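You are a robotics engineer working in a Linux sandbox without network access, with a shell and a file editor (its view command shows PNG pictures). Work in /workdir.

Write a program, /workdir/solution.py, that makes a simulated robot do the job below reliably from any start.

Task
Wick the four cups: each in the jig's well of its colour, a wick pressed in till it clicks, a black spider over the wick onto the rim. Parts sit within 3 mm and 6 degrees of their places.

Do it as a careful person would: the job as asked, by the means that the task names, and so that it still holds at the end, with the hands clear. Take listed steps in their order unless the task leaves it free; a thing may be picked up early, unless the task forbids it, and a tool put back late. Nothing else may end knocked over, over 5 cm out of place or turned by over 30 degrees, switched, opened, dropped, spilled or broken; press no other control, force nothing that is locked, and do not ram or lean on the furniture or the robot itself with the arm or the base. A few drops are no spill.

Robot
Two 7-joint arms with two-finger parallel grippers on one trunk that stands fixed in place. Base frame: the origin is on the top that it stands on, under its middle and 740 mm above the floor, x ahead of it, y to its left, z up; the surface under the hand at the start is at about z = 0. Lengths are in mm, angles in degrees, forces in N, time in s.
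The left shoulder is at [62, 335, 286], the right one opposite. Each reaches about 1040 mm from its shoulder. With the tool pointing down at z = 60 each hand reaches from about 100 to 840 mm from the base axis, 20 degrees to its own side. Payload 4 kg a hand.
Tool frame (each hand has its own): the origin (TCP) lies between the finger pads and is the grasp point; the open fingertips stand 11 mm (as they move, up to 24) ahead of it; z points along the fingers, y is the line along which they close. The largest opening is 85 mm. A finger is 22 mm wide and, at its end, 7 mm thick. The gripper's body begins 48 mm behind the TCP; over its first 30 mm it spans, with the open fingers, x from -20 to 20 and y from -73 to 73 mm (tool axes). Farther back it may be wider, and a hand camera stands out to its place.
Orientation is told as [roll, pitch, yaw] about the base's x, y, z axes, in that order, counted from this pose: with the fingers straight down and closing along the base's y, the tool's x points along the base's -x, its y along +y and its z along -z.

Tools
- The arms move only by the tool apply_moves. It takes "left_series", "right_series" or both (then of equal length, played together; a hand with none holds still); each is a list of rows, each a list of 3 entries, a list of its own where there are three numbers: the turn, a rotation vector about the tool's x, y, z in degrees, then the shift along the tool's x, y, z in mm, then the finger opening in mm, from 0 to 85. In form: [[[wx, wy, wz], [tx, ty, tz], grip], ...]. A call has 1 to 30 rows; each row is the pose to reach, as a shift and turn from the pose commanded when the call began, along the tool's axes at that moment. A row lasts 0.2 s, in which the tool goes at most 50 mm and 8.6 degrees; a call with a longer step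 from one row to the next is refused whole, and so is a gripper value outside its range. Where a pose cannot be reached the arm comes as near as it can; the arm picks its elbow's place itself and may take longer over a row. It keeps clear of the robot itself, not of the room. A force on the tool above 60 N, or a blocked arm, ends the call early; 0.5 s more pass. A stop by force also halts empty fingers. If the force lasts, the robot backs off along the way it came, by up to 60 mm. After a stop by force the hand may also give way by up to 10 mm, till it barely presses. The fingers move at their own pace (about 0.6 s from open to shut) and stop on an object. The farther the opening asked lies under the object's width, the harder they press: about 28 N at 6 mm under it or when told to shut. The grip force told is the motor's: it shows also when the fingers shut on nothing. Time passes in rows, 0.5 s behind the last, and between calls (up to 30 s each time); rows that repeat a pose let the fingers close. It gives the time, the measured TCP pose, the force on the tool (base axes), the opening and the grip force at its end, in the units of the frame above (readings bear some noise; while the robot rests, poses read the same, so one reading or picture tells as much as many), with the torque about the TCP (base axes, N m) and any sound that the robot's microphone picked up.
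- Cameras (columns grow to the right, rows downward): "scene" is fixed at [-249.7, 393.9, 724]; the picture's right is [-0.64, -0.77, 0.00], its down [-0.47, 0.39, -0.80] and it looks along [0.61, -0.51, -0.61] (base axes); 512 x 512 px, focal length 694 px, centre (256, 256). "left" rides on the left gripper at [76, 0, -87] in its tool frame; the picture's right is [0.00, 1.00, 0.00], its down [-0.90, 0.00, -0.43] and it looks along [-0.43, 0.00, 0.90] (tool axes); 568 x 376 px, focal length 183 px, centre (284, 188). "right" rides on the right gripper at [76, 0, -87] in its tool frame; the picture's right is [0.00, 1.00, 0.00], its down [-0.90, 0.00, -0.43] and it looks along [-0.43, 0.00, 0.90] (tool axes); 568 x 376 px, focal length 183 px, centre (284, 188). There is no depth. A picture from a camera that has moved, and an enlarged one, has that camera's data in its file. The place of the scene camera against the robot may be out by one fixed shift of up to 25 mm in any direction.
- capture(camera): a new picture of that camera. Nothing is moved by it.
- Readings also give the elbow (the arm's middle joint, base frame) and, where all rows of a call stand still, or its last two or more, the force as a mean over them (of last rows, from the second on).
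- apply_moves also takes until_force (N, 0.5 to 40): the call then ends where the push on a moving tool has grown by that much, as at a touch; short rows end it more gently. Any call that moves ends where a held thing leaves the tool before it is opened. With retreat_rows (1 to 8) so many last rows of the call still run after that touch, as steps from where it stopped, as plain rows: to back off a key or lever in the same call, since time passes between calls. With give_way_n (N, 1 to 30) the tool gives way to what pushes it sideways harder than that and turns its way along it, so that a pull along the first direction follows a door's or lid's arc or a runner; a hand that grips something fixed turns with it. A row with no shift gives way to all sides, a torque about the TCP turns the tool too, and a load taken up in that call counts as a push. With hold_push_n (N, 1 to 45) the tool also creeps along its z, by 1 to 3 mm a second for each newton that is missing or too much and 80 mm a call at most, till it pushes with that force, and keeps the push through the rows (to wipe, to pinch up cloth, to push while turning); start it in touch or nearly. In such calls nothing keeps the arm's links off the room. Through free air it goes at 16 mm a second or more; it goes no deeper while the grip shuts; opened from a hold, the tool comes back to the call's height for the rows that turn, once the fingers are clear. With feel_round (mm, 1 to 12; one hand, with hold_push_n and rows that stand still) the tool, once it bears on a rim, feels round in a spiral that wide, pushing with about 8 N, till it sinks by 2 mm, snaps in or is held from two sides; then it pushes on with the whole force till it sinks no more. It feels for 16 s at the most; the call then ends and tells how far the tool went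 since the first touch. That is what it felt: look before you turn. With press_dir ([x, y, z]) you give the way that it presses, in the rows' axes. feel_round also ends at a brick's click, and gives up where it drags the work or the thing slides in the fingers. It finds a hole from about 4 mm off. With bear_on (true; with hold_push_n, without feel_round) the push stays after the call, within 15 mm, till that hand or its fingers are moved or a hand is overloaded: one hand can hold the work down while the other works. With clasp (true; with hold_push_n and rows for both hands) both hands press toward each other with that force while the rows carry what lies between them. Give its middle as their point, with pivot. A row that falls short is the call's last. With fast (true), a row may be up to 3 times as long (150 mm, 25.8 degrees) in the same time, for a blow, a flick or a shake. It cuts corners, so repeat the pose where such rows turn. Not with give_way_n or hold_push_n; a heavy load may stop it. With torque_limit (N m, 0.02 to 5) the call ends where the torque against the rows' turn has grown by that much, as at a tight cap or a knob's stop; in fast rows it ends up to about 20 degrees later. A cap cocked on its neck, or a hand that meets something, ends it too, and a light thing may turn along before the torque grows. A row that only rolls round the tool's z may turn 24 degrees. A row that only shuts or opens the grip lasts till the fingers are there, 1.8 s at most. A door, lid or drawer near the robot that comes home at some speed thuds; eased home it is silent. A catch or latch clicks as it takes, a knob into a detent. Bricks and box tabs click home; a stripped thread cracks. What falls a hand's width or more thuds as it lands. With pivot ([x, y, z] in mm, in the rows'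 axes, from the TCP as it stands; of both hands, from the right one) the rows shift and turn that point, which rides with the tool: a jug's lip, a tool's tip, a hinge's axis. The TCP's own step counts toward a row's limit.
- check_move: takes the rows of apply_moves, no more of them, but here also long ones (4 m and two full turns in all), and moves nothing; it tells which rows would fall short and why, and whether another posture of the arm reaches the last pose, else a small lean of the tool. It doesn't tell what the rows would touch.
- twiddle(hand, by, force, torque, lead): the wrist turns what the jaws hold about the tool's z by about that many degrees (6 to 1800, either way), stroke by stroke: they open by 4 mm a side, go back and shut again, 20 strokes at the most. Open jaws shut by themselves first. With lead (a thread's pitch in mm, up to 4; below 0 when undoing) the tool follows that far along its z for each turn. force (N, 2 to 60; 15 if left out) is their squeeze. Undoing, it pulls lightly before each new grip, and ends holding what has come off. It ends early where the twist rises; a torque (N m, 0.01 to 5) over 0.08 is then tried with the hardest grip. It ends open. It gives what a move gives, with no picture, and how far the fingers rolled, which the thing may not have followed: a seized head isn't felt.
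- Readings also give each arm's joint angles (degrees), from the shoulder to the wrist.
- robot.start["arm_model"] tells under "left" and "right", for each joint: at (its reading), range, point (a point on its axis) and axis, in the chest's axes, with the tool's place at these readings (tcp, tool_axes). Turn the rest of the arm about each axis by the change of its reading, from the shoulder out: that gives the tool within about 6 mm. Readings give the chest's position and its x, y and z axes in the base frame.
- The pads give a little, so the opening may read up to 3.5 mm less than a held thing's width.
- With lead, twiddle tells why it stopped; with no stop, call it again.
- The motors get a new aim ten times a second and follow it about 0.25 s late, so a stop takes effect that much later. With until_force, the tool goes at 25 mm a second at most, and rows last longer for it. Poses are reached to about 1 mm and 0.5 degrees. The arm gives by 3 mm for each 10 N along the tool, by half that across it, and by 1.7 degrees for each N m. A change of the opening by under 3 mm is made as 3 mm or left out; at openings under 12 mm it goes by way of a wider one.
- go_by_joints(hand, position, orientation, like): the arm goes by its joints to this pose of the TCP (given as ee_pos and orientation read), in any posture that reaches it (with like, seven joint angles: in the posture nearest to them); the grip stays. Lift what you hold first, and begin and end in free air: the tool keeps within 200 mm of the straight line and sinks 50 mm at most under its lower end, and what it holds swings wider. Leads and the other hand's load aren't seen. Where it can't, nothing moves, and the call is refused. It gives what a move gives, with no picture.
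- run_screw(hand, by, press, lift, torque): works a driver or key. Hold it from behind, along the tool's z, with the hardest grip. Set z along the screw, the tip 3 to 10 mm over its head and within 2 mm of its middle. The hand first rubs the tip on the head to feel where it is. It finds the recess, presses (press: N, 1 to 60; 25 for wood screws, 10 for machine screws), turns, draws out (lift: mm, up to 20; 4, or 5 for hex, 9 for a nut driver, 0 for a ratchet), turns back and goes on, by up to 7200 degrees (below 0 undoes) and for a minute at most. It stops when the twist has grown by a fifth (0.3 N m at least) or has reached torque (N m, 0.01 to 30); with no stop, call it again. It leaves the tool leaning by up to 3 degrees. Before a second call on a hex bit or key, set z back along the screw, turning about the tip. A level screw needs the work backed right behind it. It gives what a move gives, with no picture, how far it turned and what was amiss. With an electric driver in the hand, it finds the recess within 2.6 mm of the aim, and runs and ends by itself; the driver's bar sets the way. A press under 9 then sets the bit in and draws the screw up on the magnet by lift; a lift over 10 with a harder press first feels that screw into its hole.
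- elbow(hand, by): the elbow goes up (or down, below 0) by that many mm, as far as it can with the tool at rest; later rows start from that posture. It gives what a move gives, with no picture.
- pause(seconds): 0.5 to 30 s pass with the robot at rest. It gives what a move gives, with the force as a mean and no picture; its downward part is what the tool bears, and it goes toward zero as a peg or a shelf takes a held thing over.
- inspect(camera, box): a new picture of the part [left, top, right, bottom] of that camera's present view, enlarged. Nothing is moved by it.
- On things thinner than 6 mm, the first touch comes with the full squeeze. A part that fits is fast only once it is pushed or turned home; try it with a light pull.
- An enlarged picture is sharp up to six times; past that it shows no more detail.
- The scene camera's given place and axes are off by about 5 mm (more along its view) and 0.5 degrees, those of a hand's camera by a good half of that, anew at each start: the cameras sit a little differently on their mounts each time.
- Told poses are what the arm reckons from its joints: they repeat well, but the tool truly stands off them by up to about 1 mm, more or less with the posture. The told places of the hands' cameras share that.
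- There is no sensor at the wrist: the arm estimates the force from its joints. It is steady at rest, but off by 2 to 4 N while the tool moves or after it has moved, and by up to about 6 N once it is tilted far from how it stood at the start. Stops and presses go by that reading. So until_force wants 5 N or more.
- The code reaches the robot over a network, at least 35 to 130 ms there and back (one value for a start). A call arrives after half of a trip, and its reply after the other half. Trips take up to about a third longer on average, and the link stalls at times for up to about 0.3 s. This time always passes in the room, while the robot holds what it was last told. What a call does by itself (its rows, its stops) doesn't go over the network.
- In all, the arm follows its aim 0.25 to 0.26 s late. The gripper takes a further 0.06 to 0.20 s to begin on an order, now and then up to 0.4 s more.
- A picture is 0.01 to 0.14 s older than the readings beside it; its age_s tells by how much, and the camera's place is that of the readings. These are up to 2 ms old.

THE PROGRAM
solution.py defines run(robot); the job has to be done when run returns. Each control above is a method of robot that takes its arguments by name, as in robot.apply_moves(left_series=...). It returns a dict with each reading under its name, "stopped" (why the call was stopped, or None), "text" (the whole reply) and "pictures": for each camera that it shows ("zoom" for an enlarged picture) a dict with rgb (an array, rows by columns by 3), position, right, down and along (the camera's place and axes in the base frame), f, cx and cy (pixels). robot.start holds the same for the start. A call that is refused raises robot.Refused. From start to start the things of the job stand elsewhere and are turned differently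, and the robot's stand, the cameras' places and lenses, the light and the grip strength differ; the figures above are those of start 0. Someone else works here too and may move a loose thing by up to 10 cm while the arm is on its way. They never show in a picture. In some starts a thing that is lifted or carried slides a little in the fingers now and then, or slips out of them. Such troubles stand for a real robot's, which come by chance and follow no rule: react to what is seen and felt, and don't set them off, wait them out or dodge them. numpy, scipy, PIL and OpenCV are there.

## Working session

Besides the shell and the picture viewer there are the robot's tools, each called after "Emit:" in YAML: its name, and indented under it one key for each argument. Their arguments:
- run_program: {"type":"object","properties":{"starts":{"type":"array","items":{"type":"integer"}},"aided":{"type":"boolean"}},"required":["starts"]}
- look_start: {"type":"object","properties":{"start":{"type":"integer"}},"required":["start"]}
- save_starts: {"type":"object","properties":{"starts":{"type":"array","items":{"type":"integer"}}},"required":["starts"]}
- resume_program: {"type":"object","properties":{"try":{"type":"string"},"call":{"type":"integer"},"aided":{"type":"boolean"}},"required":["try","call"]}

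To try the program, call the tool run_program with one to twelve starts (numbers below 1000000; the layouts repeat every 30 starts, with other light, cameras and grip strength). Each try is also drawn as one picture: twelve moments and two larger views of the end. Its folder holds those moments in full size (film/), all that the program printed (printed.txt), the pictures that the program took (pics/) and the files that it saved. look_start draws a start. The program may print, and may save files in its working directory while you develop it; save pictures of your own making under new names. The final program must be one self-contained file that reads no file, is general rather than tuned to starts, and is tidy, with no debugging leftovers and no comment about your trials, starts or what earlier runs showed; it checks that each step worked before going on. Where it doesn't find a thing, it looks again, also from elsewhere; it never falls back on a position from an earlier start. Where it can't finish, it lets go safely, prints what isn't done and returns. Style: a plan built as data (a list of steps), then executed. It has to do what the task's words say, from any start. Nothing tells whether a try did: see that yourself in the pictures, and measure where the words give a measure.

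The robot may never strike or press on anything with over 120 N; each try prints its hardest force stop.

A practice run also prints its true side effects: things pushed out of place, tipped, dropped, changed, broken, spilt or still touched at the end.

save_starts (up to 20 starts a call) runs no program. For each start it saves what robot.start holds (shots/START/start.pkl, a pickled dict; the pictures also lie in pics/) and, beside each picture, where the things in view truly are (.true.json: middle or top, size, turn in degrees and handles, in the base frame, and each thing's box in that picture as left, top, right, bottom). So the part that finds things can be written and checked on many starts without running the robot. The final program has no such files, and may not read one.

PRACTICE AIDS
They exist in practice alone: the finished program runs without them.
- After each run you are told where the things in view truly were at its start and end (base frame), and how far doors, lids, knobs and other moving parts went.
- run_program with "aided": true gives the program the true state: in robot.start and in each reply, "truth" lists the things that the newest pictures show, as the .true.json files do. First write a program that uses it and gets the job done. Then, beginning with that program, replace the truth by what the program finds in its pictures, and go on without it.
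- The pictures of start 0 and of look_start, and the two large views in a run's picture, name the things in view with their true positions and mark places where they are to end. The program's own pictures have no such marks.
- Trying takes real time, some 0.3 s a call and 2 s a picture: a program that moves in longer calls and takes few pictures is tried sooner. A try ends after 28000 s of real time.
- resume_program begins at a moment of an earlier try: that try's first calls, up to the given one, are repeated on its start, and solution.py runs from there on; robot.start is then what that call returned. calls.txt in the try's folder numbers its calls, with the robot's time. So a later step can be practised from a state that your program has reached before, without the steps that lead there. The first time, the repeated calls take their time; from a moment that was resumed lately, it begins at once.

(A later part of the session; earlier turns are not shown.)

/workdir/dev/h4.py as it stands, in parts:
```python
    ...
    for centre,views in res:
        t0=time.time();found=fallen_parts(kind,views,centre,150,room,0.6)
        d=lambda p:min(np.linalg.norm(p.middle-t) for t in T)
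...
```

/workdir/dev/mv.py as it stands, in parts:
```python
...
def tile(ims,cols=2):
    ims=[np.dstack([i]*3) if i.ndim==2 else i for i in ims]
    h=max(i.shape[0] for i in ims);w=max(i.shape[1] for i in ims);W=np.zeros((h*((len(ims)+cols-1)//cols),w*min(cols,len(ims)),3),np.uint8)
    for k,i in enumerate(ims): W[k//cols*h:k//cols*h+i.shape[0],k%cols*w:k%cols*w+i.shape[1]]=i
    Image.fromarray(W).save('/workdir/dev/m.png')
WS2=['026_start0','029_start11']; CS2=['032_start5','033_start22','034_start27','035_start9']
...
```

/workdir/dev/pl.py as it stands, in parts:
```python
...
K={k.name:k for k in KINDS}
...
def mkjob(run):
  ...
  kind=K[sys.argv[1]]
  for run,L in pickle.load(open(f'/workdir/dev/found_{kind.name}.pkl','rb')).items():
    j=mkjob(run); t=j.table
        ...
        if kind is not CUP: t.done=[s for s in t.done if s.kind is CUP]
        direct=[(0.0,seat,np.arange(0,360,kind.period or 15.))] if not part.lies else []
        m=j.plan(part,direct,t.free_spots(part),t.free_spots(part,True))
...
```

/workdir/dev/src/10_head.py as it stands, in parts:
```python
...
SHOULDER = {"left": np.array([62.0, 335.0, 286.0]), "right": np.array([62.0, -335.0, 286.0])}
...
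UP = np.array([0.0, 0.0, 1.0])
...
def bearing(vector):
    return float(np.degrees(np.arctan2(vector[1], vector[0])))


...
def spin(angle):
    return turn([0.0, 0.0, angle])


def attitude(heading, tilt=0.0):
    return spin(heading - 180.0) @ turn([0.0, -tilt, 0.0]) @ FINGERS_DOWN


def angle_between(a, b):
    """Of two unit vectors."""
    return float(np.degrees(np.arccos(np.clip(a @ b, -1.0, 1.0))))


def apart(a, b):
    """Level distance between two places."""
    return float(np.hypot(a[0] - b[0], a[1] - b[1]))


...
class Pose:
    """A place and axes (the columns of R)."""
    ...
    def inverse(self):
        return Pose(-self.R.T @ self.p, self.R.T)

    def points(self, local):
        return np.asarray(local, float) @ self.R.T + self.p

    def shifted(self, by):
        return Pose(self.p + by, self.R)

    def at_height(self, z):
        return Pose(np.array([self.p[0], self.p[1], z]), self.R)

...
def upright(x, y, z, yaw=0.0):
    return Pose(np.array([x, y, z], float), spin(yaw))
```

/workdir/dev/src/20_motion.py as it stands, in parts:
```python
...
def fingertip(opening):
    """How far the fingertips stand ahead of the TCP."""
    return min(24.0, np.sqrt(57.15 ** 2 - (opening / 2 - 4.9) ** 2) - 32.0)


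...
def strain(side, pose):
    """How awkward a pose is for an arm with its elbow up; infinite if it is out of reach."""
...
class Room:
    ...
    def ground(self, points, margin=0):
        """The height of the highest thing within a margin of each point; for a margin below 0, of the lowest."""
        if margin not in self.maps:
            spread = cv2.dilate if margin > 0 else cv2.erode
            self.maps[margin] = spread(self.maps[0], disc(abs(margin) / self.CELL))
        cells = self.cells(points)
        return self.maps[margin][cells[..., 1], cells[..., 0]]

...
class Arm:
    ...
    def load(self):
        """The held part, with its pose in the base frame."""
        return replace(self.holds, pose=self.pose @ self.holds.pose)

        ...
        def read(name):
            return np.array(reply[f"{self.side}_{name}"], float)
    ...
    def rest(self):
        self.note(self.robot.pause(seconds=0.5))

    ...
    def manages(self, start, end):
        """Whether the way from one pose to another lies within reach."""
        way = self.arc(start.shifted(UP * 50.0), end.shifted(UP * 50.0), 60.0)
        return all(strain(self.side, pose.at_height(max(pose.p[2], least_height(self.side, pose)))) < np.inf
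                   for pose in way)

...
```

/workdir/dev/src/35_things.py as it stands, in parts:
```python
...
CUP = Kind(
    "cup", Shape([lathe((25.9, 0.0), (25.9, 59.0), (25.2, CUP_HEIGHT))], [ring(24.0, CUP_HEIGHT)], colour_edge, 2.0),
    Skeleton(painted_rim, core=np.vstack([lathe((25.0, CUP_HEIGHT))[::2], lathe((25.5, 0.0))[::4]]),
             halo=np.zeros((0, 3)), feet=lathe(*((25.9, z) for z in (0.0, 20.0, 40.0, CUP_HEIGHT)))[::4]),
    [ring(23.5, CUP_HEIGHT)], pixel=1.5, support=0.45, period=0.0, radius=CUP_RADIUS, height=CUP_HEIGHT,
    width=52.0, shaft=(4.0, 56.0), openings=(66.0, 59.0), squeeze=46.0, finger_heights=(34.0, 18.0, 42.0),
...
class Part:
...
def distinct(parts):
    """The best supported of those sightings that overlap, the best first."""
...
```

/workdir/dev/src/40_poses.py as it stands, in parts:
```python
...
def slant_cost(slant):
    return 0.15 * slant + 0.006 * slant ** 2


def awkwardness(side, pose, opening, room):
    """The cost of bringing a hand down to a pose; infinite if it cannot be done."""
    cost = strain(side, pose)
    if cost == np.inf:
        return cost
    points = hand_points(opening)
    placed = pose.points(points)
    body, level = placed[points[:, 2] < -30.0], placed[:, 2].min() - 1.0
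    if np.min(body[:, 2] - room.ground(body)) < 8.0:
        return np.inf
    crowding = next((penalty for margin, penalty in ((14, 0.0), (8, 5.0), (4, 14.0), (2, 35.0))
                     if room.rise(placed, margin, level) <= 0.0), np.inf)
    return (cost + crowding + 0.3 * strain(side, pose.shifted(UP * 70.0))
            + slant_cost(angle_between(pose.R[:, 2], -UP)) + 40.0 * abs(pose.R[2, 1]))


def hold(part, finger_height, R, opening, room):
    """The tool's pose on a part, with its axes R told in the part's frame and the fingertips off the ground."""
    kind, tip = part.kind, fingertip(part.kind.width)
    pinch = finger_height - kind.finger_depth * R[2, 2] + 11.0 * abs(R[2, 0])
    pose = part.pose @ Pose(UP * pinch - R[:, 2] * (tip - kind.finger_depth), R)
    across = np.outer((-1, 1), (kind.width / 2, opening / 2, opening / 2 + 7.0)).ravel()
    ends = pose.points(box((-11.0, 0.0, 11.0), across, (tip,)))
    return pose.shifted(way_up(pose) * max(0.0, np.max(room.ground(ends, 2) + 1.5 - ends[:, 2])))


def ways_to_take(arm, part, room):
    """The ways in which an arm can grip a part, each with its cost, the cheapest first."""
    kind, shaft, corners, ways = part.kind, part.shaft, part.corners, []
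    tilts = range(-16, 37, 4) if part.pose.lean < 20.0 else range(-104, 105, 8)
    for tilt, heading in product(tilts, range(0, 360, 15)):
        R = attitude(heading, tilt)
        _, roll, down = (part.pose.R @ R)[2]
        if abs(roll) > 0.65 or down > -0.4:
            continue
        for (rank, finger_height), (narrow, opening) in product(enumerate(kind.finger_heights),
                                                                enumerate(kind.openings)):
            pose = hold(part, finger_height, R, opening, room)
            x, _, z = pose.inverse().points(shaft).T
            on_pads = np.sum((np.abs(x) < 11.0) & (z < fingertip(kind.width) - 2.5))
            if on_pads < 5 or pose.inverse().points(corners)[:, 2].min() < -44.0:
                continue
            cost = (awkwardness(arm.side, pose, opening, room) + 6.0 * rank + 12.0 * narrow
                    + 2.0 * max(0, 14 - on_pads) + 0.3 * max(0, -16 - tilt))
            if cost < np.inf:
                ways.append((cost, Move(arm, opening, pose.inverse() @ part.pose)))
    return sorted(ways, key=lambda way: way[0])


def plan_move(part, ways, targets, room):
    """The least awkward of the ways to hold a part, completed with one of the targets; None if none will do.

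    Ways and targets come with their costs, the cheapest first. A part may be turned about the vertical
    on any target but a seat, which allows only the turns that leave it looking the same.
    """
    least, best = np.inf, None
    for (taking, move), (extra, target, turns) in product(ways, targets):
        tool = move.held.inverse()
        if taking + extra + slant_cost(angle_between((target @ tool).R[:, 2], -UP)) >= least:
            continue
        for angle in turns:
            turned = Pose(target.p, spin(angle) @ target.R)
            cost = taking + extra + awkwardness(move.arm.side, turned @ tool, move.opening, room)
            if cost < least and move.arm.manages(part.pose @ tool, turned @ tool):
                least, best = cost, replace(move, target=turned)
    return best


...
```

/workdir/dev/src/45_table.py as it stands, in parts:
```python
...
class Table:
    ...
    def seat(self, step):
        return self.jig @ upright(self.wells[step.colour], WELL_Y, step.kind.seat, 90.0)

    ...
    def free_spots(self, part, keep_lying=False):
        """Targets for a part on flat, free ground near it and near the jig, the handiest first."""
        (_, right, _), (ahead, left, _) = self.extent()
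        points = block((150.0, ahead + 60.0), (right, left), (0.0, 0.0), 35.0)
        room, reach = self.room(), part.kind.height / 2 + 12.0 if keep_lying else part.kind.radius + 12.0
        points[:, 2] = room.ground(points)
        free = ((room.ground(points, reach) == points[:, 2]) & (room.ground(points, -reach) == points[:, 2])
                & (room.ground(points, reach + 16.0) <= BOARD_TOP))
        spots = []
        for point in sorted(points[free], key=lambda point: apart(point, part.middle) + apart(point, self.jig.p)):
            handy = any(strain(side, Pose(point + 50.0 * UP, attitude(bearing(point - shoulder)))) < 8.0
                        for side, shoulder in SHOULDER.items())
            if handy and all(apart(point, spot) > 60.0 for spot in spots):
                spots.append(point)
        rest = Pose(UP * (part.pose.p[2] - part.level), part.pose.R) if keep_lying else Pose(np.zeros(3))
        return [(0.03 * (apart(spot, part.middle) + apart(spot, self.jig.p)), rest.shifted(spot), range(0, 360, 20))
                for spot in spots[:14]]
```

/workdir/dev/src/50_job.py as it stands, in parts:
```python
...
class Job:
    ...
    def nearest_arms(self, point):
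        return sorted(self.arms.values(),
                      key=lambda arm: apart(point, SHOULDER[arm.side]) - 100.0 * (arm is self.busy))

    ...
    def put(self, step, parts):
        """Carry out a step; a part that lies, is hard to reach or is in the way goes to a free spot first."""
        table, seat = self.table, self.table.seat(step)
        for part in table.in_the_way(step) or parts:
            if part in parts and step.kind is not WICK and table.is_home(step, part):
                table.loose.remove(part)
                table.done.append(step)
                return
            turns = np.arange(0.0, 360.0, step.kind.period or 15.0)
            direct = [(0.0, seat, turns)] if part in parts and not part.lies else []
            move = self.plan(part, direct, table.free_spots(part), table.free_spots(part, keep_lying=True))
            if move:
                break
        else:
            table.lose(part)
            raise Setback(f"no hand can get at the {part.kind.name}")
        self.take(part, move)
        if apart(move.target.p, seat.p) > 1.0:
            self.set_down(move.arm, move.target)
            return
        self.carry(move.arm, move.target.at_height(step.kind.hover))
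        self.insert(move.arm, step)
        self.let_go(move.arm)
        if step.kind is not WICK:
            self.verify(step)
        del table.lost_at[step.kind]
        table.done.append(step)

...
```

```bash
cd /workdir && sed -i 's/centre,150,room,0.6)/centre,150,room,[],0.6)/' dev/h4.py && (python3 dev/h4.py wick 015 016 017 018 019 020 026 029 > /tmp/w.txt 2>&1 & python3 dev/h4.py cup 021 022 023 024 025 032 033 034 035 > /tmp/c.txt 2>&1; wait); cat /tmp/w.txt /tmp/c.txt; (python3 dev/pl.py wick > /tmp/w.txt 2>&1 & python3 dev/pl.py cup > /tmp/c.txt 2>&1; wait); cat /tmp/w.txt /tmp/c.txt
```

```text
015 3 5s n4| 0.69 L0 d1 | 0.34 L13 d15 | 0.33 L10 d58
015 3 4s n4| 0.66 L73 d2 | 0.39 L28 d4 | 0.34 L34 d29
016 3 6s n4| 0.74 L94 d2 | 0.64 L96 d6 | 0.63 L95 d2
016 3 4s n4| 0.78 L95 d1 | 0.73 L95 d1 | 0.47 L34 d42 | 0.39 L48 d176 | 0.38 L136 d195
017 3 6s n3| 0.76 L96 d1 | 0.71 L100 d0 | 0.68 L95 d0
017 3 5s n4| 0.77 L100 d2 | 0.68 L95 d1 | 0.64 L95 d2 | 0.63 L95 d1
018 3 6s n3| 0.75 L116 d1 | 0.75 L89 d1 | 0.70 L96 d3
018 3 6s n3| 0.73 L94 d2 | 0.68 L117 d1 | 0.64 L92 d2 | 0.52 L24 d5 | 0.30 L36 d123
019 3 5s n4| 0.75 L97 d1 | 0.39 L123 d11
019 3 5s n4| 0.75 L94 d1 | 0.61 L97 d9 | 0.35 L43 d45 | 0.33 L53 d40
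020 3 5s n4| 0.76 L0 d2 | 0.72 L0 d2 | 0.63 L86 d2 | 0.58 L87 d5 | 0.42 L32 d53
020 3 6s n4| 0.64 L85 d1 | 0.62 L97 d9 | 0.42 L13 d4 | 0.33 L34 d66
026 4 6s n4| 0.69 L74 d2
026 4 8s n4| 0.65 L73 d2 | 0.43 L30 d7
029 4 7s n3| 0.72 L116 d1 | 0.69 L95 d2 | 0.62 L90 d2
029 4 7s n3| 0.70 L116 d1 | 0.70 L95 d2 | 0.62 L91 d1 | 0.50 L27 d1
021 3 5s n4| pi0.60 L90 d1 | or0.60 L13 d2 | pu0.54 L2 d4 | te0.45 L13 d8
021 3 4s n3| pu0.55 L1 d2 | te0.47 L1 d3 | te0.33 L81 d186
022 3 5s n4| pu0.59 L1 d2 | or0.56 L2 d3 | te0.52 L1 d1
022 3 5s n2| pu0.57 L1 d6 | or0.56 L1 d4 | te0.34 L112 d54 | te0.29 L112 d205 | or0.29 L77 d83
023 3 5s n4| or0.62 L90 d1 | pu0.57 L0 d4 | te0.55 L0 d1 | pi0.45 L5 d4
023 3 6s n3| pu0.59 L0 d2 | or0.55 L90 d1 | te0.55 L1 d0 | te0.37 L118 d37 | te0.30 L69 d76
024 3 5s n4| te0.74 L67 d2 | pu0.55 L1 d1 | pi0.52 L2 d5
024 3 6s n1| or0.54 L90 d1
025 3 4s n4| te0.61 L1 d2 | pu0.58 L1 d1 | or0.57 L1 d1 | pi0.52 L1 d4 | te0.31 L107 d91
025 3 5s n3| te0.59 L0 d1 | or0.55 L1 d3 | or0.40 L78 d39 | or0.37 L78 d60
032 4 7s n4| pi0.54 L89 d1 | or0.53 L13 d2 | te0.49 L2 d1 | pu0.48 L0 d2
032 4 6s n3| pu0.55 L0 d2 | te0.46 L0 d1
033 4 6s n4| or0.59 L90 d0 | te0.58 L1 d1 | pu0.52 L1 d1 | pi0.50 L0 d2
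033 4 7s n3| te0.54 L1 d1 | pu0.52 L1 d1 | pi0.44 L2 d1 | te0.31 L101 d71
034 4 7s n4| te0.65 L68 d2 | pu0.51 L0 d1 | pi0.49 L1 d3
034 4 7s n1| or0.65 L90 d2 | pu0.49 L1 d2 | or0.35 L111 d61
035 4 6s n4| pu0.52 L1 d1 | or0.52 L1 d2 | te0.51 L1 d1 | or0.31 L103 d88
035 4 5s n2| pu0.58 L1 d2
015 1.9s rel[-0. 83. 45.] L0 r open24 tcp[-0.  0. 88.] from[331.  35.  87.  -1.   0.] roll0.01 to seat L0 [449.  46. 107.  -7.  -0.]
016 4.2s rel[  91. -117.    7.] L95 NONE
016 1.7s rel[  37. -132.    7.] L94 r open13 tcp[-10.9 -18.9  47.5] from[368.  29.  28. -86.  38.] roll0.09 to [150. 258.   0.] L0 [697.  58.  48. 122. -56.]
017 2.0s rel[160. 145.   9.] L100 r open24 tcp[-19.7  -5.3  30.2] from[473.  54.  31.  36.  45.] roll0.33 to [465.  62.   0.] L0 [ 708.   66.   30. -131.  -56.]
017 0.5s rel[29. 36. 39.] L96 NONE
017 0.8s rel[133.  80.   6.] L95 r open13 tcp[-10.  -17.3  33.5] from[ 381.   29.   27. -121.    1.] roll0.12 to [430. -40.  10.] L95 [437.  43.  27.   5.   1.]
017 0.7s rel[-56. -29.  39.] L95 NONE
018 0.4s rel[-42.  67.  22.] L116 NONE
018 0.5s rel[-179.  104.   10.] L89 NONE
018 1.1s rel[-38. 119.   6.] L94 r open13 tcp[-15.1 -15.1  36.9] from[281.  65.  28.  -2.   7.] roll0.12 to [353.  78.  10.] L94 [575.  60.  28.   4.   7.]
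019 0.8s rel[95. 86.  6.] L94 r open24 tcp[17.8  4.8 14.2] from[269.  27.  27. -89.  10.] roll0.00 to [319.  -1.  10.] L94 [459.  53.  27.   5.  10.]
020 1.3s rel[-122.  -64.   46.] L0 r open24 tcp[-0.3  0.6 88.7] from[306.  20.  89.   1.   4.] roll0.00 to seat L0 [253.  31. 108.  -1.   4.]
020 1.4s rel[-18. -25.  78.] L0 r open24 tcp[-0.7 -0.  88.7] from[350.  38. 121.  -1.   4.] roll-0.01 to seat L0 [253.  31. 108.  -1.   4.]
020 0.5s rel[-37. -34.  35.] L85 NONE
026 1.6s rel[-6. 75. 23.] L74 r open24 tcp[-10.8  -2.9  53.2] from[ 557.   38.   34. -133.  -30.] roll0.56 to [ 378. -159.    0.] L0 [558.  39.  53.  16.  40.]
029 0.4s rel[-42.  67.  22.] L116 NONE
029 1.3s rel[-38. 118.   7.] L95 r open13 tcp[ 10.6 -18.3  36.9] from[289.  49.  28.  13.   7.] roll-0.13 to [353.  78.  10.] L95 [571.  49.  28.  -7.   7.]
029 0.5s rel[-179.  104.   11.] L90 NONE
029 1.4s rel[51. -0. 65.] L27 r open24 tcp[-1.4  0.  89.3] from[492.  75. 104.  29.  19.] roll-0.02 to seat L0 [324.  43. 108.  -7.  -8.]
021 0.9s rel[126.  76.  26.] L90 NONE
021 1.1s rel[121. 173.  37.] L13 l open66 tcp[-1.5 -2.7 57.3] from[258. -41.  64.  40.   3.] roll-0.02 to seat L0 [521. -82.  71.  -6.  16.]
021 1.0s rel[206.  16.  31.] L1 l open66 tcp[-0.  -0.  55.1] from[421. -37.  56.  -3.   0.] roll-0.02 to seat L0 [434. -80.  69.  -7.  -0.]
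022 1.0s rel[-95. -88.  32.] L1 l open66 tcp[ 0.   0.  55.1] from[387. -42.  57.  -3.  -1.] roll0.00 to seat L0 [488. -46.  69.   4.   0.]
022 1.0s rel[ -94. -167.   35.] L2 l open66 tcp[-0.   0.  55.1] from[329. -37.  60.  12.   0.] roll-0.03 to seat L0 [488. -46.  69.   4.   0.]
022 0.9s rel[-173. -175.   39.] L1 l open66 tcp[ 0.   0.  55.1] from[371. -26.  64.  -5.  -0.] roll-0.01 to seat L0 [488. -46.  69.   4.   0.]
023 2.6s rel[ -13. -138.   25.] L90 r open66 tcp[ 9.6  2.6 53.1] from[698.  75.  35.  38.  26.] roll-0.15 to [215. 324.   0.] L0 [678.  52.  53. 103. -64.]
023 0.9s rel[-95. -88.  32.] L0 l open66 tcp[ 0.   0.  55.1] from[344. -31.  57.  38.  -0.] roll0.00 to seat L0 [434. -37.  69.  -5.  -0.]
023 0.9s rel[-165. -127.   30.] L1 l open66 tcp[-0.  -0.  55.1] from[368. -20.  55.  21.  -1.] roll-0.02 to seat L0 [434. -37.  69.  -5.  -0.]
024 0.9s rel[-173.   62.   51.] L67 l open66 tcp[ 8.9  2.4 54.9] from[328. -52.  69.  64. -11.] roll-0.10 to [316. 212.   8.] L0 [473.   4.  63.  31.  56.]
024 0.6s rel[-184.  123.   30.] L1 l open66 tcp[-0.   0.  55.1] from[392. -30.  55.  34.   1.] roll-0.00 to seat L0 [345. -50.  69. -55.   0.]
024 0.8s rel[-3. 89. 25.] L90 l open66 tcp[-7.1 -7.1 53.1] from[650. -49.  35.  29.  26.] roll-0.21 to [ 416. -127.    0.] L0 [682. -77.  53. 122. -64.]
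025 1.0s rel[-95.  50.  63.] L1 l open66 tcp[ 0.  -0.  55.1] from[385. -47.  88. -18.  -1.] roll0.00 to seat L0 [345. -50.  69.   5.   0.]
025 0.9s rel[-206.  112.   38.] L1 l open66 tcp[ 0.  -0.  55.1] from[368. -29.  63.   7.  -0.] roll-0.01 to seat L0 [345. -50.  69.  20.   0.]
025 0.9s rel[-26.  35.  61.] L1 l open66 tcp[ 0.   0.  55.1] from[433. -55.  86. -13.  -0.] roll0.01 to seat L0 [345. -50.  69.  20.   0.]
032 0.6s rel[205.  15.  32.] L0 l open66 tcp[-0.  -0.  55.1] from[419. -36.  57.   1.   0.] roll-0.00 to seat L0 [434. -80.  69.  -7.  -0.]
032 0.5s rel[127.  76.  26.] L89 l open66 tcp[ 4.9 18.3 55.2] from[343.  -6.  44.  37.  33.] roll0.43 to [ 183. -223.    0.] L0 [ 704.  -56.   55. -129.  -56.]
032 0.7s rel[121. 174.  36.] L13 l open66 tcp[ 2.2 -2.2 57.3] from[259. -42.  64.  37.   3.] roll-0.04 to seat L0 [521. -82.  71.  -6.  16.]
032 0.5s rel[186.  64.  31.] L2 l open66 tcp[-0.7 -0.4 55.8] from[383. -36.  57.  36.   3.] roll-0.02 to seat L0 [456. -81.  70.  -6.   4.]
033 0.9s rel[ -13. -138.   26.] L90 r open66 tcp[-5.   8.6 61.1] from[698.  76.  36.  37.  26.] roll-0.11 to [215. 254.   0.] L0 [648.  49.  61. 111. -64.]
033 0.9s rel[-165. -127.   31.] L1 l open66 tcp[ 0.   0.  55.1] from[366. -19.  56.  20.  -1.] roll-0.00 to seat L0 [434. -37.  69.  -5.   0.]
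033 0.6s rel[-96. -88.  30.] L1 l open66 tcp[-0.4 -0.7 55.8] from[363. -34.  56. -40.   4.] roll-0.00 to seat L0 [456. -38.  70.  -4.   4.]
033 0.6s rel[ -86. -139.   32.] L0 l open66 tcp[-0.2  0.7 55.8] from[321. -26.  58.  -4.   4.] roll0.00 to seat L0 [456. -38.  70.  -4.   4.]
034 0.9s rel[-3. 88. 24.] L90 l open66 tcp[ 2.6  9.6 53.1] from[642. -47.  34.  28.  26.] roll-0.15 to [ 183. -263.    0.] L0 [ 658.  -53.   53. -112.  -64.]
034 0.8s rel[-173.   63.   52.] L68 l open66 tcp[ -7.  -12.2  41. ] from[395. -55.  68.  61. -10.] roll-0.34 to [316. 246.   8.] L0 [532. -10.  49.  10.  56.]
034 0.6s rel[-184.  123.   30.] L0 l open66 tcp[-0.   0.  55.1] from[389. -31.  55.  35.  -0.] roll0.00 to seat L0 [345. -50.  69. -55.   0.]
034 0.6s rel[-211.   13.   35.] L1 l open66 tcp[-0.7 -0.4 55.8] from[309. -39.  61. -17.   5.] roll-0.00 to seat L0 [358. -53.  70. -52.   4.]
035 1.0s rel[-95. -88.  32.] L1 l open66 tcp[ 0.   0.  55.1] from[391. -43.  57.   2.  -0.] roll-0.01 to seat L0 [488. -46.  69.   4.   0.]
035 0.9s rel[ -94. -165.   37.] L1 l open66 tcp[-0.  -0.  55.1] from[322. -37.  62.  17.  -1.] roll-0.01 to seat L0 [488. -46.  69.   4.   0.]
035 1.0s rel[-173. -175.   38.] L1 l open66 tcp[ 0.   0.  55.1] from[375. -26.  63.   1.   0.] roll-0.01 to seat L0 [488. -46.  69.   4.  -0.]
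```

```bash
cd /workdir && cat > dev/pl2.py <<'EOF'
import sys; sys.argv+=['']; __name__='x'
exec(open('/workdir/dev/pl.py').read())
from collections import Counter
from PIL import Image
kind=K[sys.argv[1]]; ims=[]
for run,L in pickle.load(open(f'/workdir/dev/found_{kind.name}.pkl','rb')).items():
    j=mkjob(run); t=j.table
    t.loose=distinct([Part(kind,Pose(p,R),c,s) for p,R,c,s in L])
    if kind is not CUP: t.done=[s for s in t.done if s.kind is CUP]
    im=cv2.applyColorMap(np.clip(t.room().maps[0]*2.5,0,255).astype(np.uint8),cv2.COLORMAP_JET)[200:800,80:480,::-1].transpose(1,0,2)[::-1,::-1].copy()
    cv2.putText(im,run,(5,15),0,.5,(255,255,255)); ims.append(im)
    for part in t.loose:
        if not part.lies: continue
        room=t.room(part)
        for arm in j.nearest_arms(part.middle):
            c=Counter(); shaft=part.shaft
            for tilt,heading in product(range(-104,105,8),range(0,360,15)):
                R=attitude(heading,tilt); _,roll,down=(part.pose.R@R)[2]
                if abs(roll)>.65 or down>-.4: continue
                for fh,op in product(kind.finger_heights,kind.openings):
                    pose=hold(part,fh,R,op,room); x,_,z=pose.inverse().points(shaft).T
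                    on=np.sum((np.abs(x)<11)&(z<fingertip(kind.width)-2.5))
                    if on<5: c['pads']+=1
                    elif strain(arm.side,pose)==np.inf: c['strain']+=1
                    elif awkwardness(arm.side,pose,op,room)==np.inf: c['room']+=1
                    else: c['ok']+=1
            print(run[:3],np.round(part.pose.p),np.round(part.pose.points(UP*kind.height)),arm.side,dict(c),len(t.free_spots(part)),len(t.free_spots(part,True)))
W=np.vstack([np.hstack((ims+[0*ims[0]]*3)[k:k+3]) for k in range(0,len(ims),3)]); Image.fromarray(W).save('/workdir/dev/m.png')
EOF
python3 dev/pl2.py wick
```

```text
016 [327.  39.  11.] [302. -50.   3.] right {'pads': 848, 'strain': 93, 'ok': 30, 'room': 9} 14 8
016 [327.  39.  11.] [302. -50.   3.] left {'pads': 848, 'ok': 57, 'strain': 52, 'room': 23} 14 8
016 [233.  32.  10.] [283. -45.   3.] right {'pads': 1042, 'ok': 61, 'strain': 42, 'room': 15} 14 10
016 [233.  32.  10.] [283. -45.   3.] left {'pads': 1042, 'strain': 68, 'ok': 38, 'room': 12} 14 10
017 [ 418. -204.   18.] [ 424. -114.    1.] right {'pads': 772, 'strain': 96, 'ok': 89, 'room': 83} 14 13
017 [ 418. -204.   18.] [ 424. -114.    1.] left {'pads': 772, 'strain': 121, 'room': 59, 'ok': 88} 14 13
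017 [322. -72.  43.] [300.  17.  34.] right {'pads': 956, 'room': 2, 'strain': 2} 14 12
017 [322. -72.  43.] [300.  17.  34.] left {'pads': 956, 'strain': 4} 14 12
017 [ 355. -177.   10.] [356. -85.   2.] right {'pads': 1056, 'strain': 48, 'room': 46, 'ok': 10} 14 13
017 [ 355. -177.   10.] [356. -85.   2.] left {'pads': 1056, 'strain': 57, 'ok': 6, 'room': 41} 14 13
017 [284.  84.  42.] [209.  31.  35.] left {'pads': 1112, 'room': 28, 'ok': 1, 'strain': 19} 14 13
017 [284.  84.  42.] [209.  31.  35.] right {'pads': 1112, 'strain': 10, 'ok': 2, 'room': 36} 14 13
018 [278. -99.  42.] [200. -72.   2.] right {'pads': 766, 'room': 28, 'strain': 6} 14 9
018 [278. -99.  42.] [200. -72.   2.] left {'pads': 766, 'strain': 33, 'room': 1} 14 9
018 [ 347. -163.   10.] [ 295. -239.   11.] right {'pads': 1240} 14 10
018 [ 347. -163.   10.] [ 295. -239.   11.] left {'pads': 1240} 14 10
018 [ 182. -164.   10.] [224. -82.   3.] right {'pads': 1080, 'strain': 56, 'ok': 5, 'room': 19} 14 9
018 [ 182. -164.   10.] [224. -82.   3.] left {'pads': 1080, 'strain': 36, 'ok': 33, 'room': 11} 14 9
019 [ 285. -182.   10.] [ 242. -101.    3.] right {'pads': 844, 'strain': 58, 'room': 50, 'ok': 8} 14 12
019 [ 285. -182.   10.] [ 242. -101.    3.] left {'pads': 844, 'strain': 84, 'room': 24, 'ok': 8} 14 12
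020 [ 345. -189.   31.] [ 297. -111.   39.] right {'pads': 1300} 14 14
020 [ 345. -189.   31.] [ 297. -111.   39.] left {'pads': 1300} 14 14
026 [ 319. -179.   10.] [345. -95.  36.] right {'pads': 768, 'ok': 123, 'strain': 311, 'room': 298} 14 14
026 [ 319. -179.   10.] [345. -95.  36.] left {'pads': 768, 'strain': 398, 'ok': 88, 'room': 246} 14 14
029 [278. -99.  42.] [200. -72.   2.] right {'pads': 754, 'room': 38, 'strain': 8} 14 9
029 [278. -99.  42.] [200. -72.   2.] left {'pads': 754, 'strain': 45, 'room': 1} 14 9
029 [ 182. -163.   10.] [224. -82.   3.] right {'pads': 1056, 'strain': 69, 'ok': 8, 'room': 27} 14 9
029 [ 182. -163.   10.] [224. -82.   3.] left {'pads': 1056, 'strain': 47, 'ok': 40, 'room': 17} 14 9
029 [ 347. -162.   11.] [ 295. -239.   11.] right {'pads': 1016, 'strain': 2, 'room': 2} 14 10
029 [ 347. -162.   11.] [ 295. -239.   11.] left {'pads': 1016, 'room': 4} 14 10
```

View /workdir/dev/m.png

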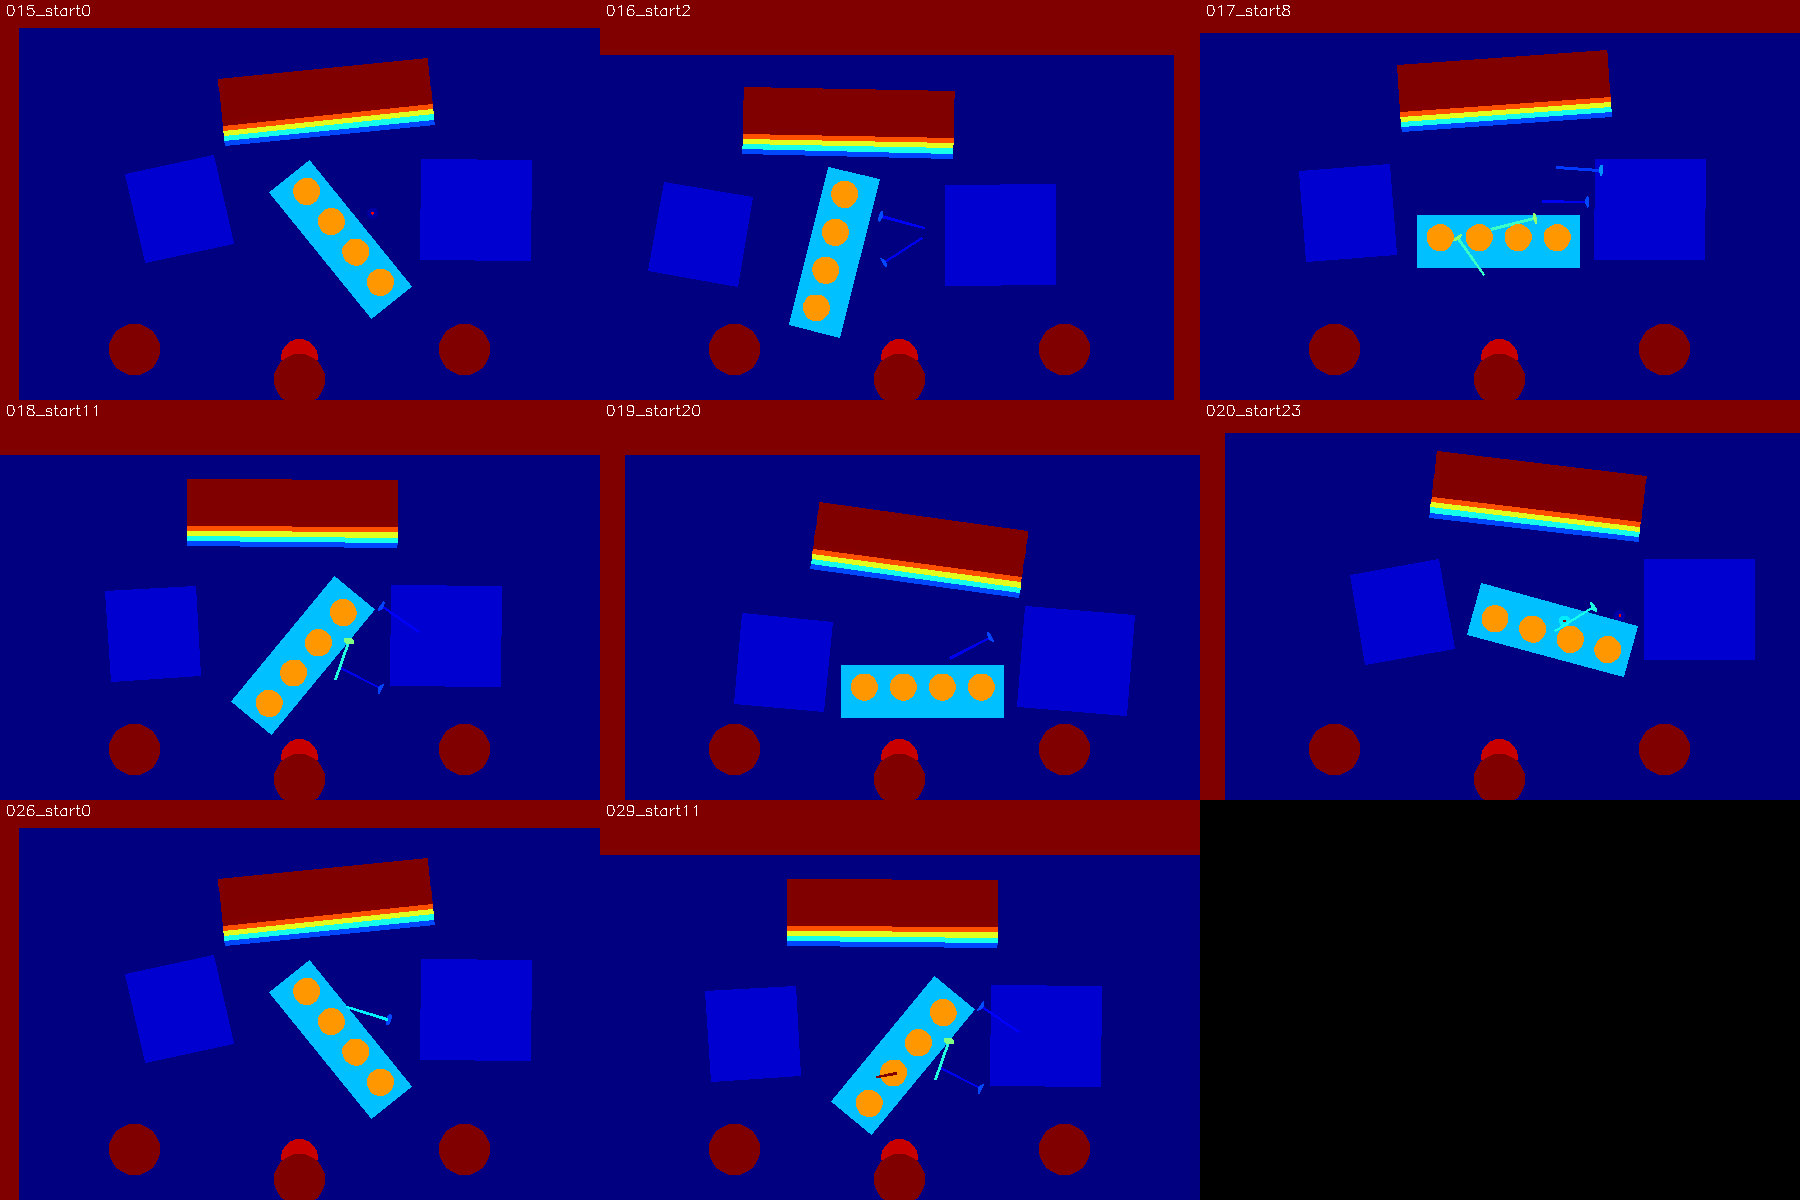

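```bash
cd /workdir && cat > dev/ed.py <<'EOF'
def sub(f,a,b):
    f='/workdir/dev/src/'+f if '/' not in f else f
    s=open(f).read(); assert s.count(a)==1,(f,a,s.count(a)); open(f,'w').write(s.replace(a,b))
EOF
python3 - <<'EOF'
exec(open('/workdir/dev/ed.py').read())
f='40_poses.py'
sub(f,"placed[:, 2].min() - 1.0","placed[:, 2].min() + 0.5")
sub(f,"np.max(room.ground(ends, 2) + 1.5 - ends[:, 2])","np.max(room.ground(ends, 2) - ends[:, 2])")
sub(f,'''    tilts = range(-16, 37, 4) if part.pose.lean < 20.0 else range(-104, 105, 8)
    for tilt, heading in product(tilts, range(0, 360, 15)):
        R = attitude(heading, tilt)
''','''    lean, uphill = part.pose.lean, bearing(part.pose.R[2])
    tilts = range(-16, 37, 4) if lean < 20.0 else np.outer((1, -1), lean + np.arange(-64, 33, 8)).ravel()
    for tilt, heading in product(tilts, uphill + np.arange(0, 360, 15)):
        R = attitude(heading, tilt)
''')
sub(f,'''            on_pads = np.sum((np.abs(x) < 11.0) & (z < fingertip(kind.width) - 2.5))
            if on_pads < 5 or''','''            on_pads = np.sum((np.abs(x) < 11.0) * np.clip((fingertip(kind.width) - z) / 4.0, 0.0, 1.0))
            if on_pads < 3.0 or''')
sub(f,'''    Ways and targets come with their costs, the cheapest first. A part may be turned about the vertical
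    on any target but a seat, which allows only the turns that leave it looking the same.
    """
    least, best = np.inf, None
    for (taking, move), (extra, target, turns) in product(ways, targets):
        tool = move.held.inverse()
        if taking + extra + slant_cost(angle_between((target @ tool).R[:, 2], -UP)) >= least:
            continue
        for angle in turns:
            turned = Pose(target.p, spin(angle) @ target.R)
            cost = taking + extra + awkwardness(move.arm.side, turned @ tool, move.opening, room)
            if cost < least and move.arm.manages(part.pose @ tool, turned @ tool):
                least, best = cost, replace(move, target=turned)
    return best
''','''    Ways and targets come with their costs; the targets differ only in place and in their turn about the vertical.
    """
    least, best = np.inf, None
    for taking, move in ways if targets else ():
        tool = move.held.inverse()
        at_least = taking + slant_cost(angle_between((targets[0][1] @ tool).R[:, 2], -UP))
        for extra, target in (pair for pair in targets if at_least + pair[0] < least):
            cost = taking + extra + awkwardness(move.arm.side, target @ tool, move.opening, room)
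            if cost < least and move.arm.manages(part.pose @ tool, target @ tool):
                least, best = cost, replace(move, target=target)
    return best


def cost_of_raising(part):
    """How awkward it would be for either arm to take a lying part at the slant that lets it be stood up."""
    away = bearing(part.pose.R[:, 2])
    poses = (Pose(part.middle, attitude(away, 42.0)), Pose(part.middle, attitude(away + 180.0, -42.0)))
    return min(strain(side, pose) + strain(side, pose.shifted(UP * 70.0)) for side in SHOULDER for pose in poses)
''')
f='45_table.py'
sub(f,'''        rest = Pose(UP * (part.pose.p[2] - part.level), part.pose.R) if keep_lying else Pose(np.zeros(3))
        return [(0.03 * (apart(spot, part.middle) + apart(spot, self.jig.p)), rest.shifted(spot), range(0, 360, 20))
                for spot in spots[:14]]
''','''        rest = part.pose.shifted(-part.middle).at_height(part.pose.p[2] - part.level + 2.0)
        targets = []
        for spot, yaw in product(spots[:16], range(0, 360, 20)):
            target = upright(*spot, yaw) @ rest if keep_lying else upright(*spot, yaw)
            targets.append((0.03 * (apart(spot, part.middle) + apart(spot, self.jig.p))
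                            + keep_lying * min(cost_of_raising(Part(part.kind, target)), 100.0), target))
        return targets
''')
f='50_job.py'
sub(f,'''            turns = np.arange(0.0, 360.0, step.kind.period or 15.0)
            direct = [(0.0, seat, turns)] if part in parts and not part.lies else []
''','''            yaws = np.arange(0.0, 360.0, step.kind.period or 15.0) if part in parts and not part.lies else ()
            direct = [(0.0, seat @ upright(0.0, 0.0, 0.0, yaw)) for yaw in yaws]
''')
sub('/workdir/dev/pl.py',"direct=[(0.0,seat,np.arange(0,360,kind.period or 15.))] if","direct=[(0.0,seat@upright(0,0,0,y)) for y in np.arange(0,360,kind.period or 15.)] if")
EOF
(python3 dev/pl.py wick > /tmp/w.txt 2>&1 & python3 dev/pl.py cup > /tmp/c.txt 2>&1; wait); cat /tmp/w.txt; grep -v "to seat" /tmp/c.txt
```

```text
015 1.6s rel[-0. 83. 45.] L0 r open24 tcp[ 0. -0. 88.] from[331.  35.  87.   3.   0.] roll0.01 to seat L0 [449.  46. 107.  -2.  -0.]
016 3.1s rel[  91. -117.    7.] L95 l open24 tcp[-17.    8.2  47.8] from[572. -70.  25. -36.  40.] roll-0.00 to [ 421. -161.    0.] L0 [662. -78.  48. 113. -55.]
016 2.1s rel[  37. -132.    7.] L94 r open24 tcp[ -9.2 -19.9  78.8] from[346.  41.  26.  82. -16.] roll0.00 to [ 252. -195.    8.] L0 [512.  65.  87.  20.  78.]
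017 3.8s rel[160. 145.   9.] L100 r open24 tcp[-19.7  -7.   45.1] from[482.  52.  29.  37.  40.] roll0.25 to [465.  62.   0.] L0 [ 699.   68.   45. -129.  -60.]
017 0.8s rel[29. 36. 39.] L96 NONE
017 3.0s rel[133.  80.   6.] L95 l open13 tcp[ -8.7 -21.6  42.9] from[510. -42.  29. 130.  24.] roll-0.26 to [ 185. -242.    0.] L0 [ 688.  -51.   43. -121.  -71.]
017 2.1s rel[-56. -29.  39.] L95 l open24 tcp[  2.2 -21.2  75.4] from[343. -69.  57. 104.  -8.] roll0.00 to [ 154. -220.   12.] L95 [443. -79.  27.  -5.  -8.]
018 1.5s rel[-42.  67.  22.] L116 r open24 tcp[ -9.8 -14.9   4.9] from[315.  50.  56. -69.   0.] roll-0.00 to [346. 118.  44.] L116 [526.  57.  58.  44.   0.]
018 1.6s rel[-179.  104.   10.] L89 l open24 tcp[-13.6 -18.8  81.6] from[664. -73.  34. 129. -16.] roll-0.00 to [150. -94.   0.] L0 [ 554. -114.   82.  -52.   73.]
018 3.3s rel[-38. 119.   6.] L94 r open24 tcp[ -8.7 -20.1  34.1] from[ 267.   38.   28. -156.   -0.] roll0.26 to [343. 123.  12.] L94 [454.  63.  30.  38.  -0.]
019 3.1s rel[95. 86.  6.] L94 r open24 tcp[17.9  4.8 23.7] from[277.  13.  26. -75.  24.] roll0.00 to [313.  45.  12.] L94 [535.  64.  29.  34.  24.]
020 1.6s rel[-122.  -64.   46.] L0 r open24 tcp[-0.3  0.6 88.7] from[306.  19.  89.  -3.   4.] roll0.00 to seat L0 [253.  30. 108.  -5.   4.]
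020 1.7s rel[-18. -25.  78.] L0 r open24 tcp[-0.7 -0.1 88.7] from[350.  39. 121.   5.   4.] roll-0.01 to seat L0 [253.  31. 108.   5.   4.]
020 1.2s rel[-37. -34.  35.] L85 r open24 tcp[-17.4 -14.6  24.1] from[318.  31.  56. -89.  -0.] roll-0.00 to [192.   9.  12.] L85 [346.  69.  37.  13.  -0.]
026 1.8s rel[-6. 75. 23.] L74 r open24 tcp[-12.7  -2.1  38.5] from[ 548.   41.   32. -138.  -38.] roll0.48 to [ 378. -159.    0.] L0 [435.   4.  39. -55.  34.]
029 1.5s rel[-42.  67.  22.] L116 r open24 tcp[16.6 -6.4  5.1] from[315.  50.  56. -69.   0.] roll0.00 to [346. 118.  43.] L116 [526.  57.  57.  43.   0.]
029 3.9s rel[-38. 118.   7.] L95 r open24 tcp[ 13.2 -17.   34.1] from[ 267.   38.   28. -156.   -0.] roll0.26 to [343. 123.  12.] L95 [454.  63.  30.  38.  -0.]
029 1.9s rel[-179.  104.   11.] L90 l open24 tcp[-11.2 -20.   81.4] from[663. -73.  34. 129. -16.] roll0.00 to [150. -94.   0.] L0 [ 582. -111.   81.  -48.   74.]
029 2.3s rel[51. -0. 65.] L27 r open24 tcp[-1.   0.  88.9] from[503.  76. 104.  25.  21.] roll-0.00 to seat L0 [338.  42. 108.   6.  -5.]
021 0.8s rel[126.  76.  26.] L90 r open59 tcp[12.6  9.2 62.6] from[445.  90.  40. -58. -32.] roll0.50 to [183.  91.   0.] L0 [555. 104.  63.  52.  58.]
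023 3.2s rel[ -13. -138.   25.] L90 l open66 tcp[14.4 10.5 52.8] from[282.   8.  41. 106.  24.] roll-0.50 to [ 505. -162.    0.] L0 [703. -73.  53. 109. -66.]
024 1.2s rel[-173.   62.   51.] L67 l open66 tcp[ 8.9  3.5 54.2] from[311. -46.  69.  61.  -8.] roll0.00 to [150.  77.   0.] L0 [547. -75.  54.  -4.  59.]
024 1.3s rel[-3. 89. 25.] L90 l open66 tcp[-8.5 -5.5 52.7] from[615. -44.  35.  25.  24.] roll0.00 to [ 183. -263.    0.] L0 [ 668.  -53.   53. -114.  -66.]
032 0.8s rel[127.  76.  26.] L89 NONE
033 1.5s rel[ -13. -138.   26.] L90 l open66 tcp[-13.5  10.   60.8] from[281.   9.  41. -76. -24.] roll0.50 to [344. 358.   8.] L0 [574.  14.  69.   9.  66.]
034 1.2s rel[-3. 88. 24.] L90 l open66 tcp[ 4.1  9.3 52.7] from[614. -44.  35.  25.  24.] roll0.00 to [ 416. -127.    0.] L0 [689. -77.  53. 123. -66.]
034 1.1s rel[-173.   63.   52.] L68 l open66 tcp[-10.7 -13.3  43.6] from[416. -60.  71.  62. -13.] roll-0.46 to [316. 246.   8.] L0 [511.  -4.  52.  16.  52.]
```

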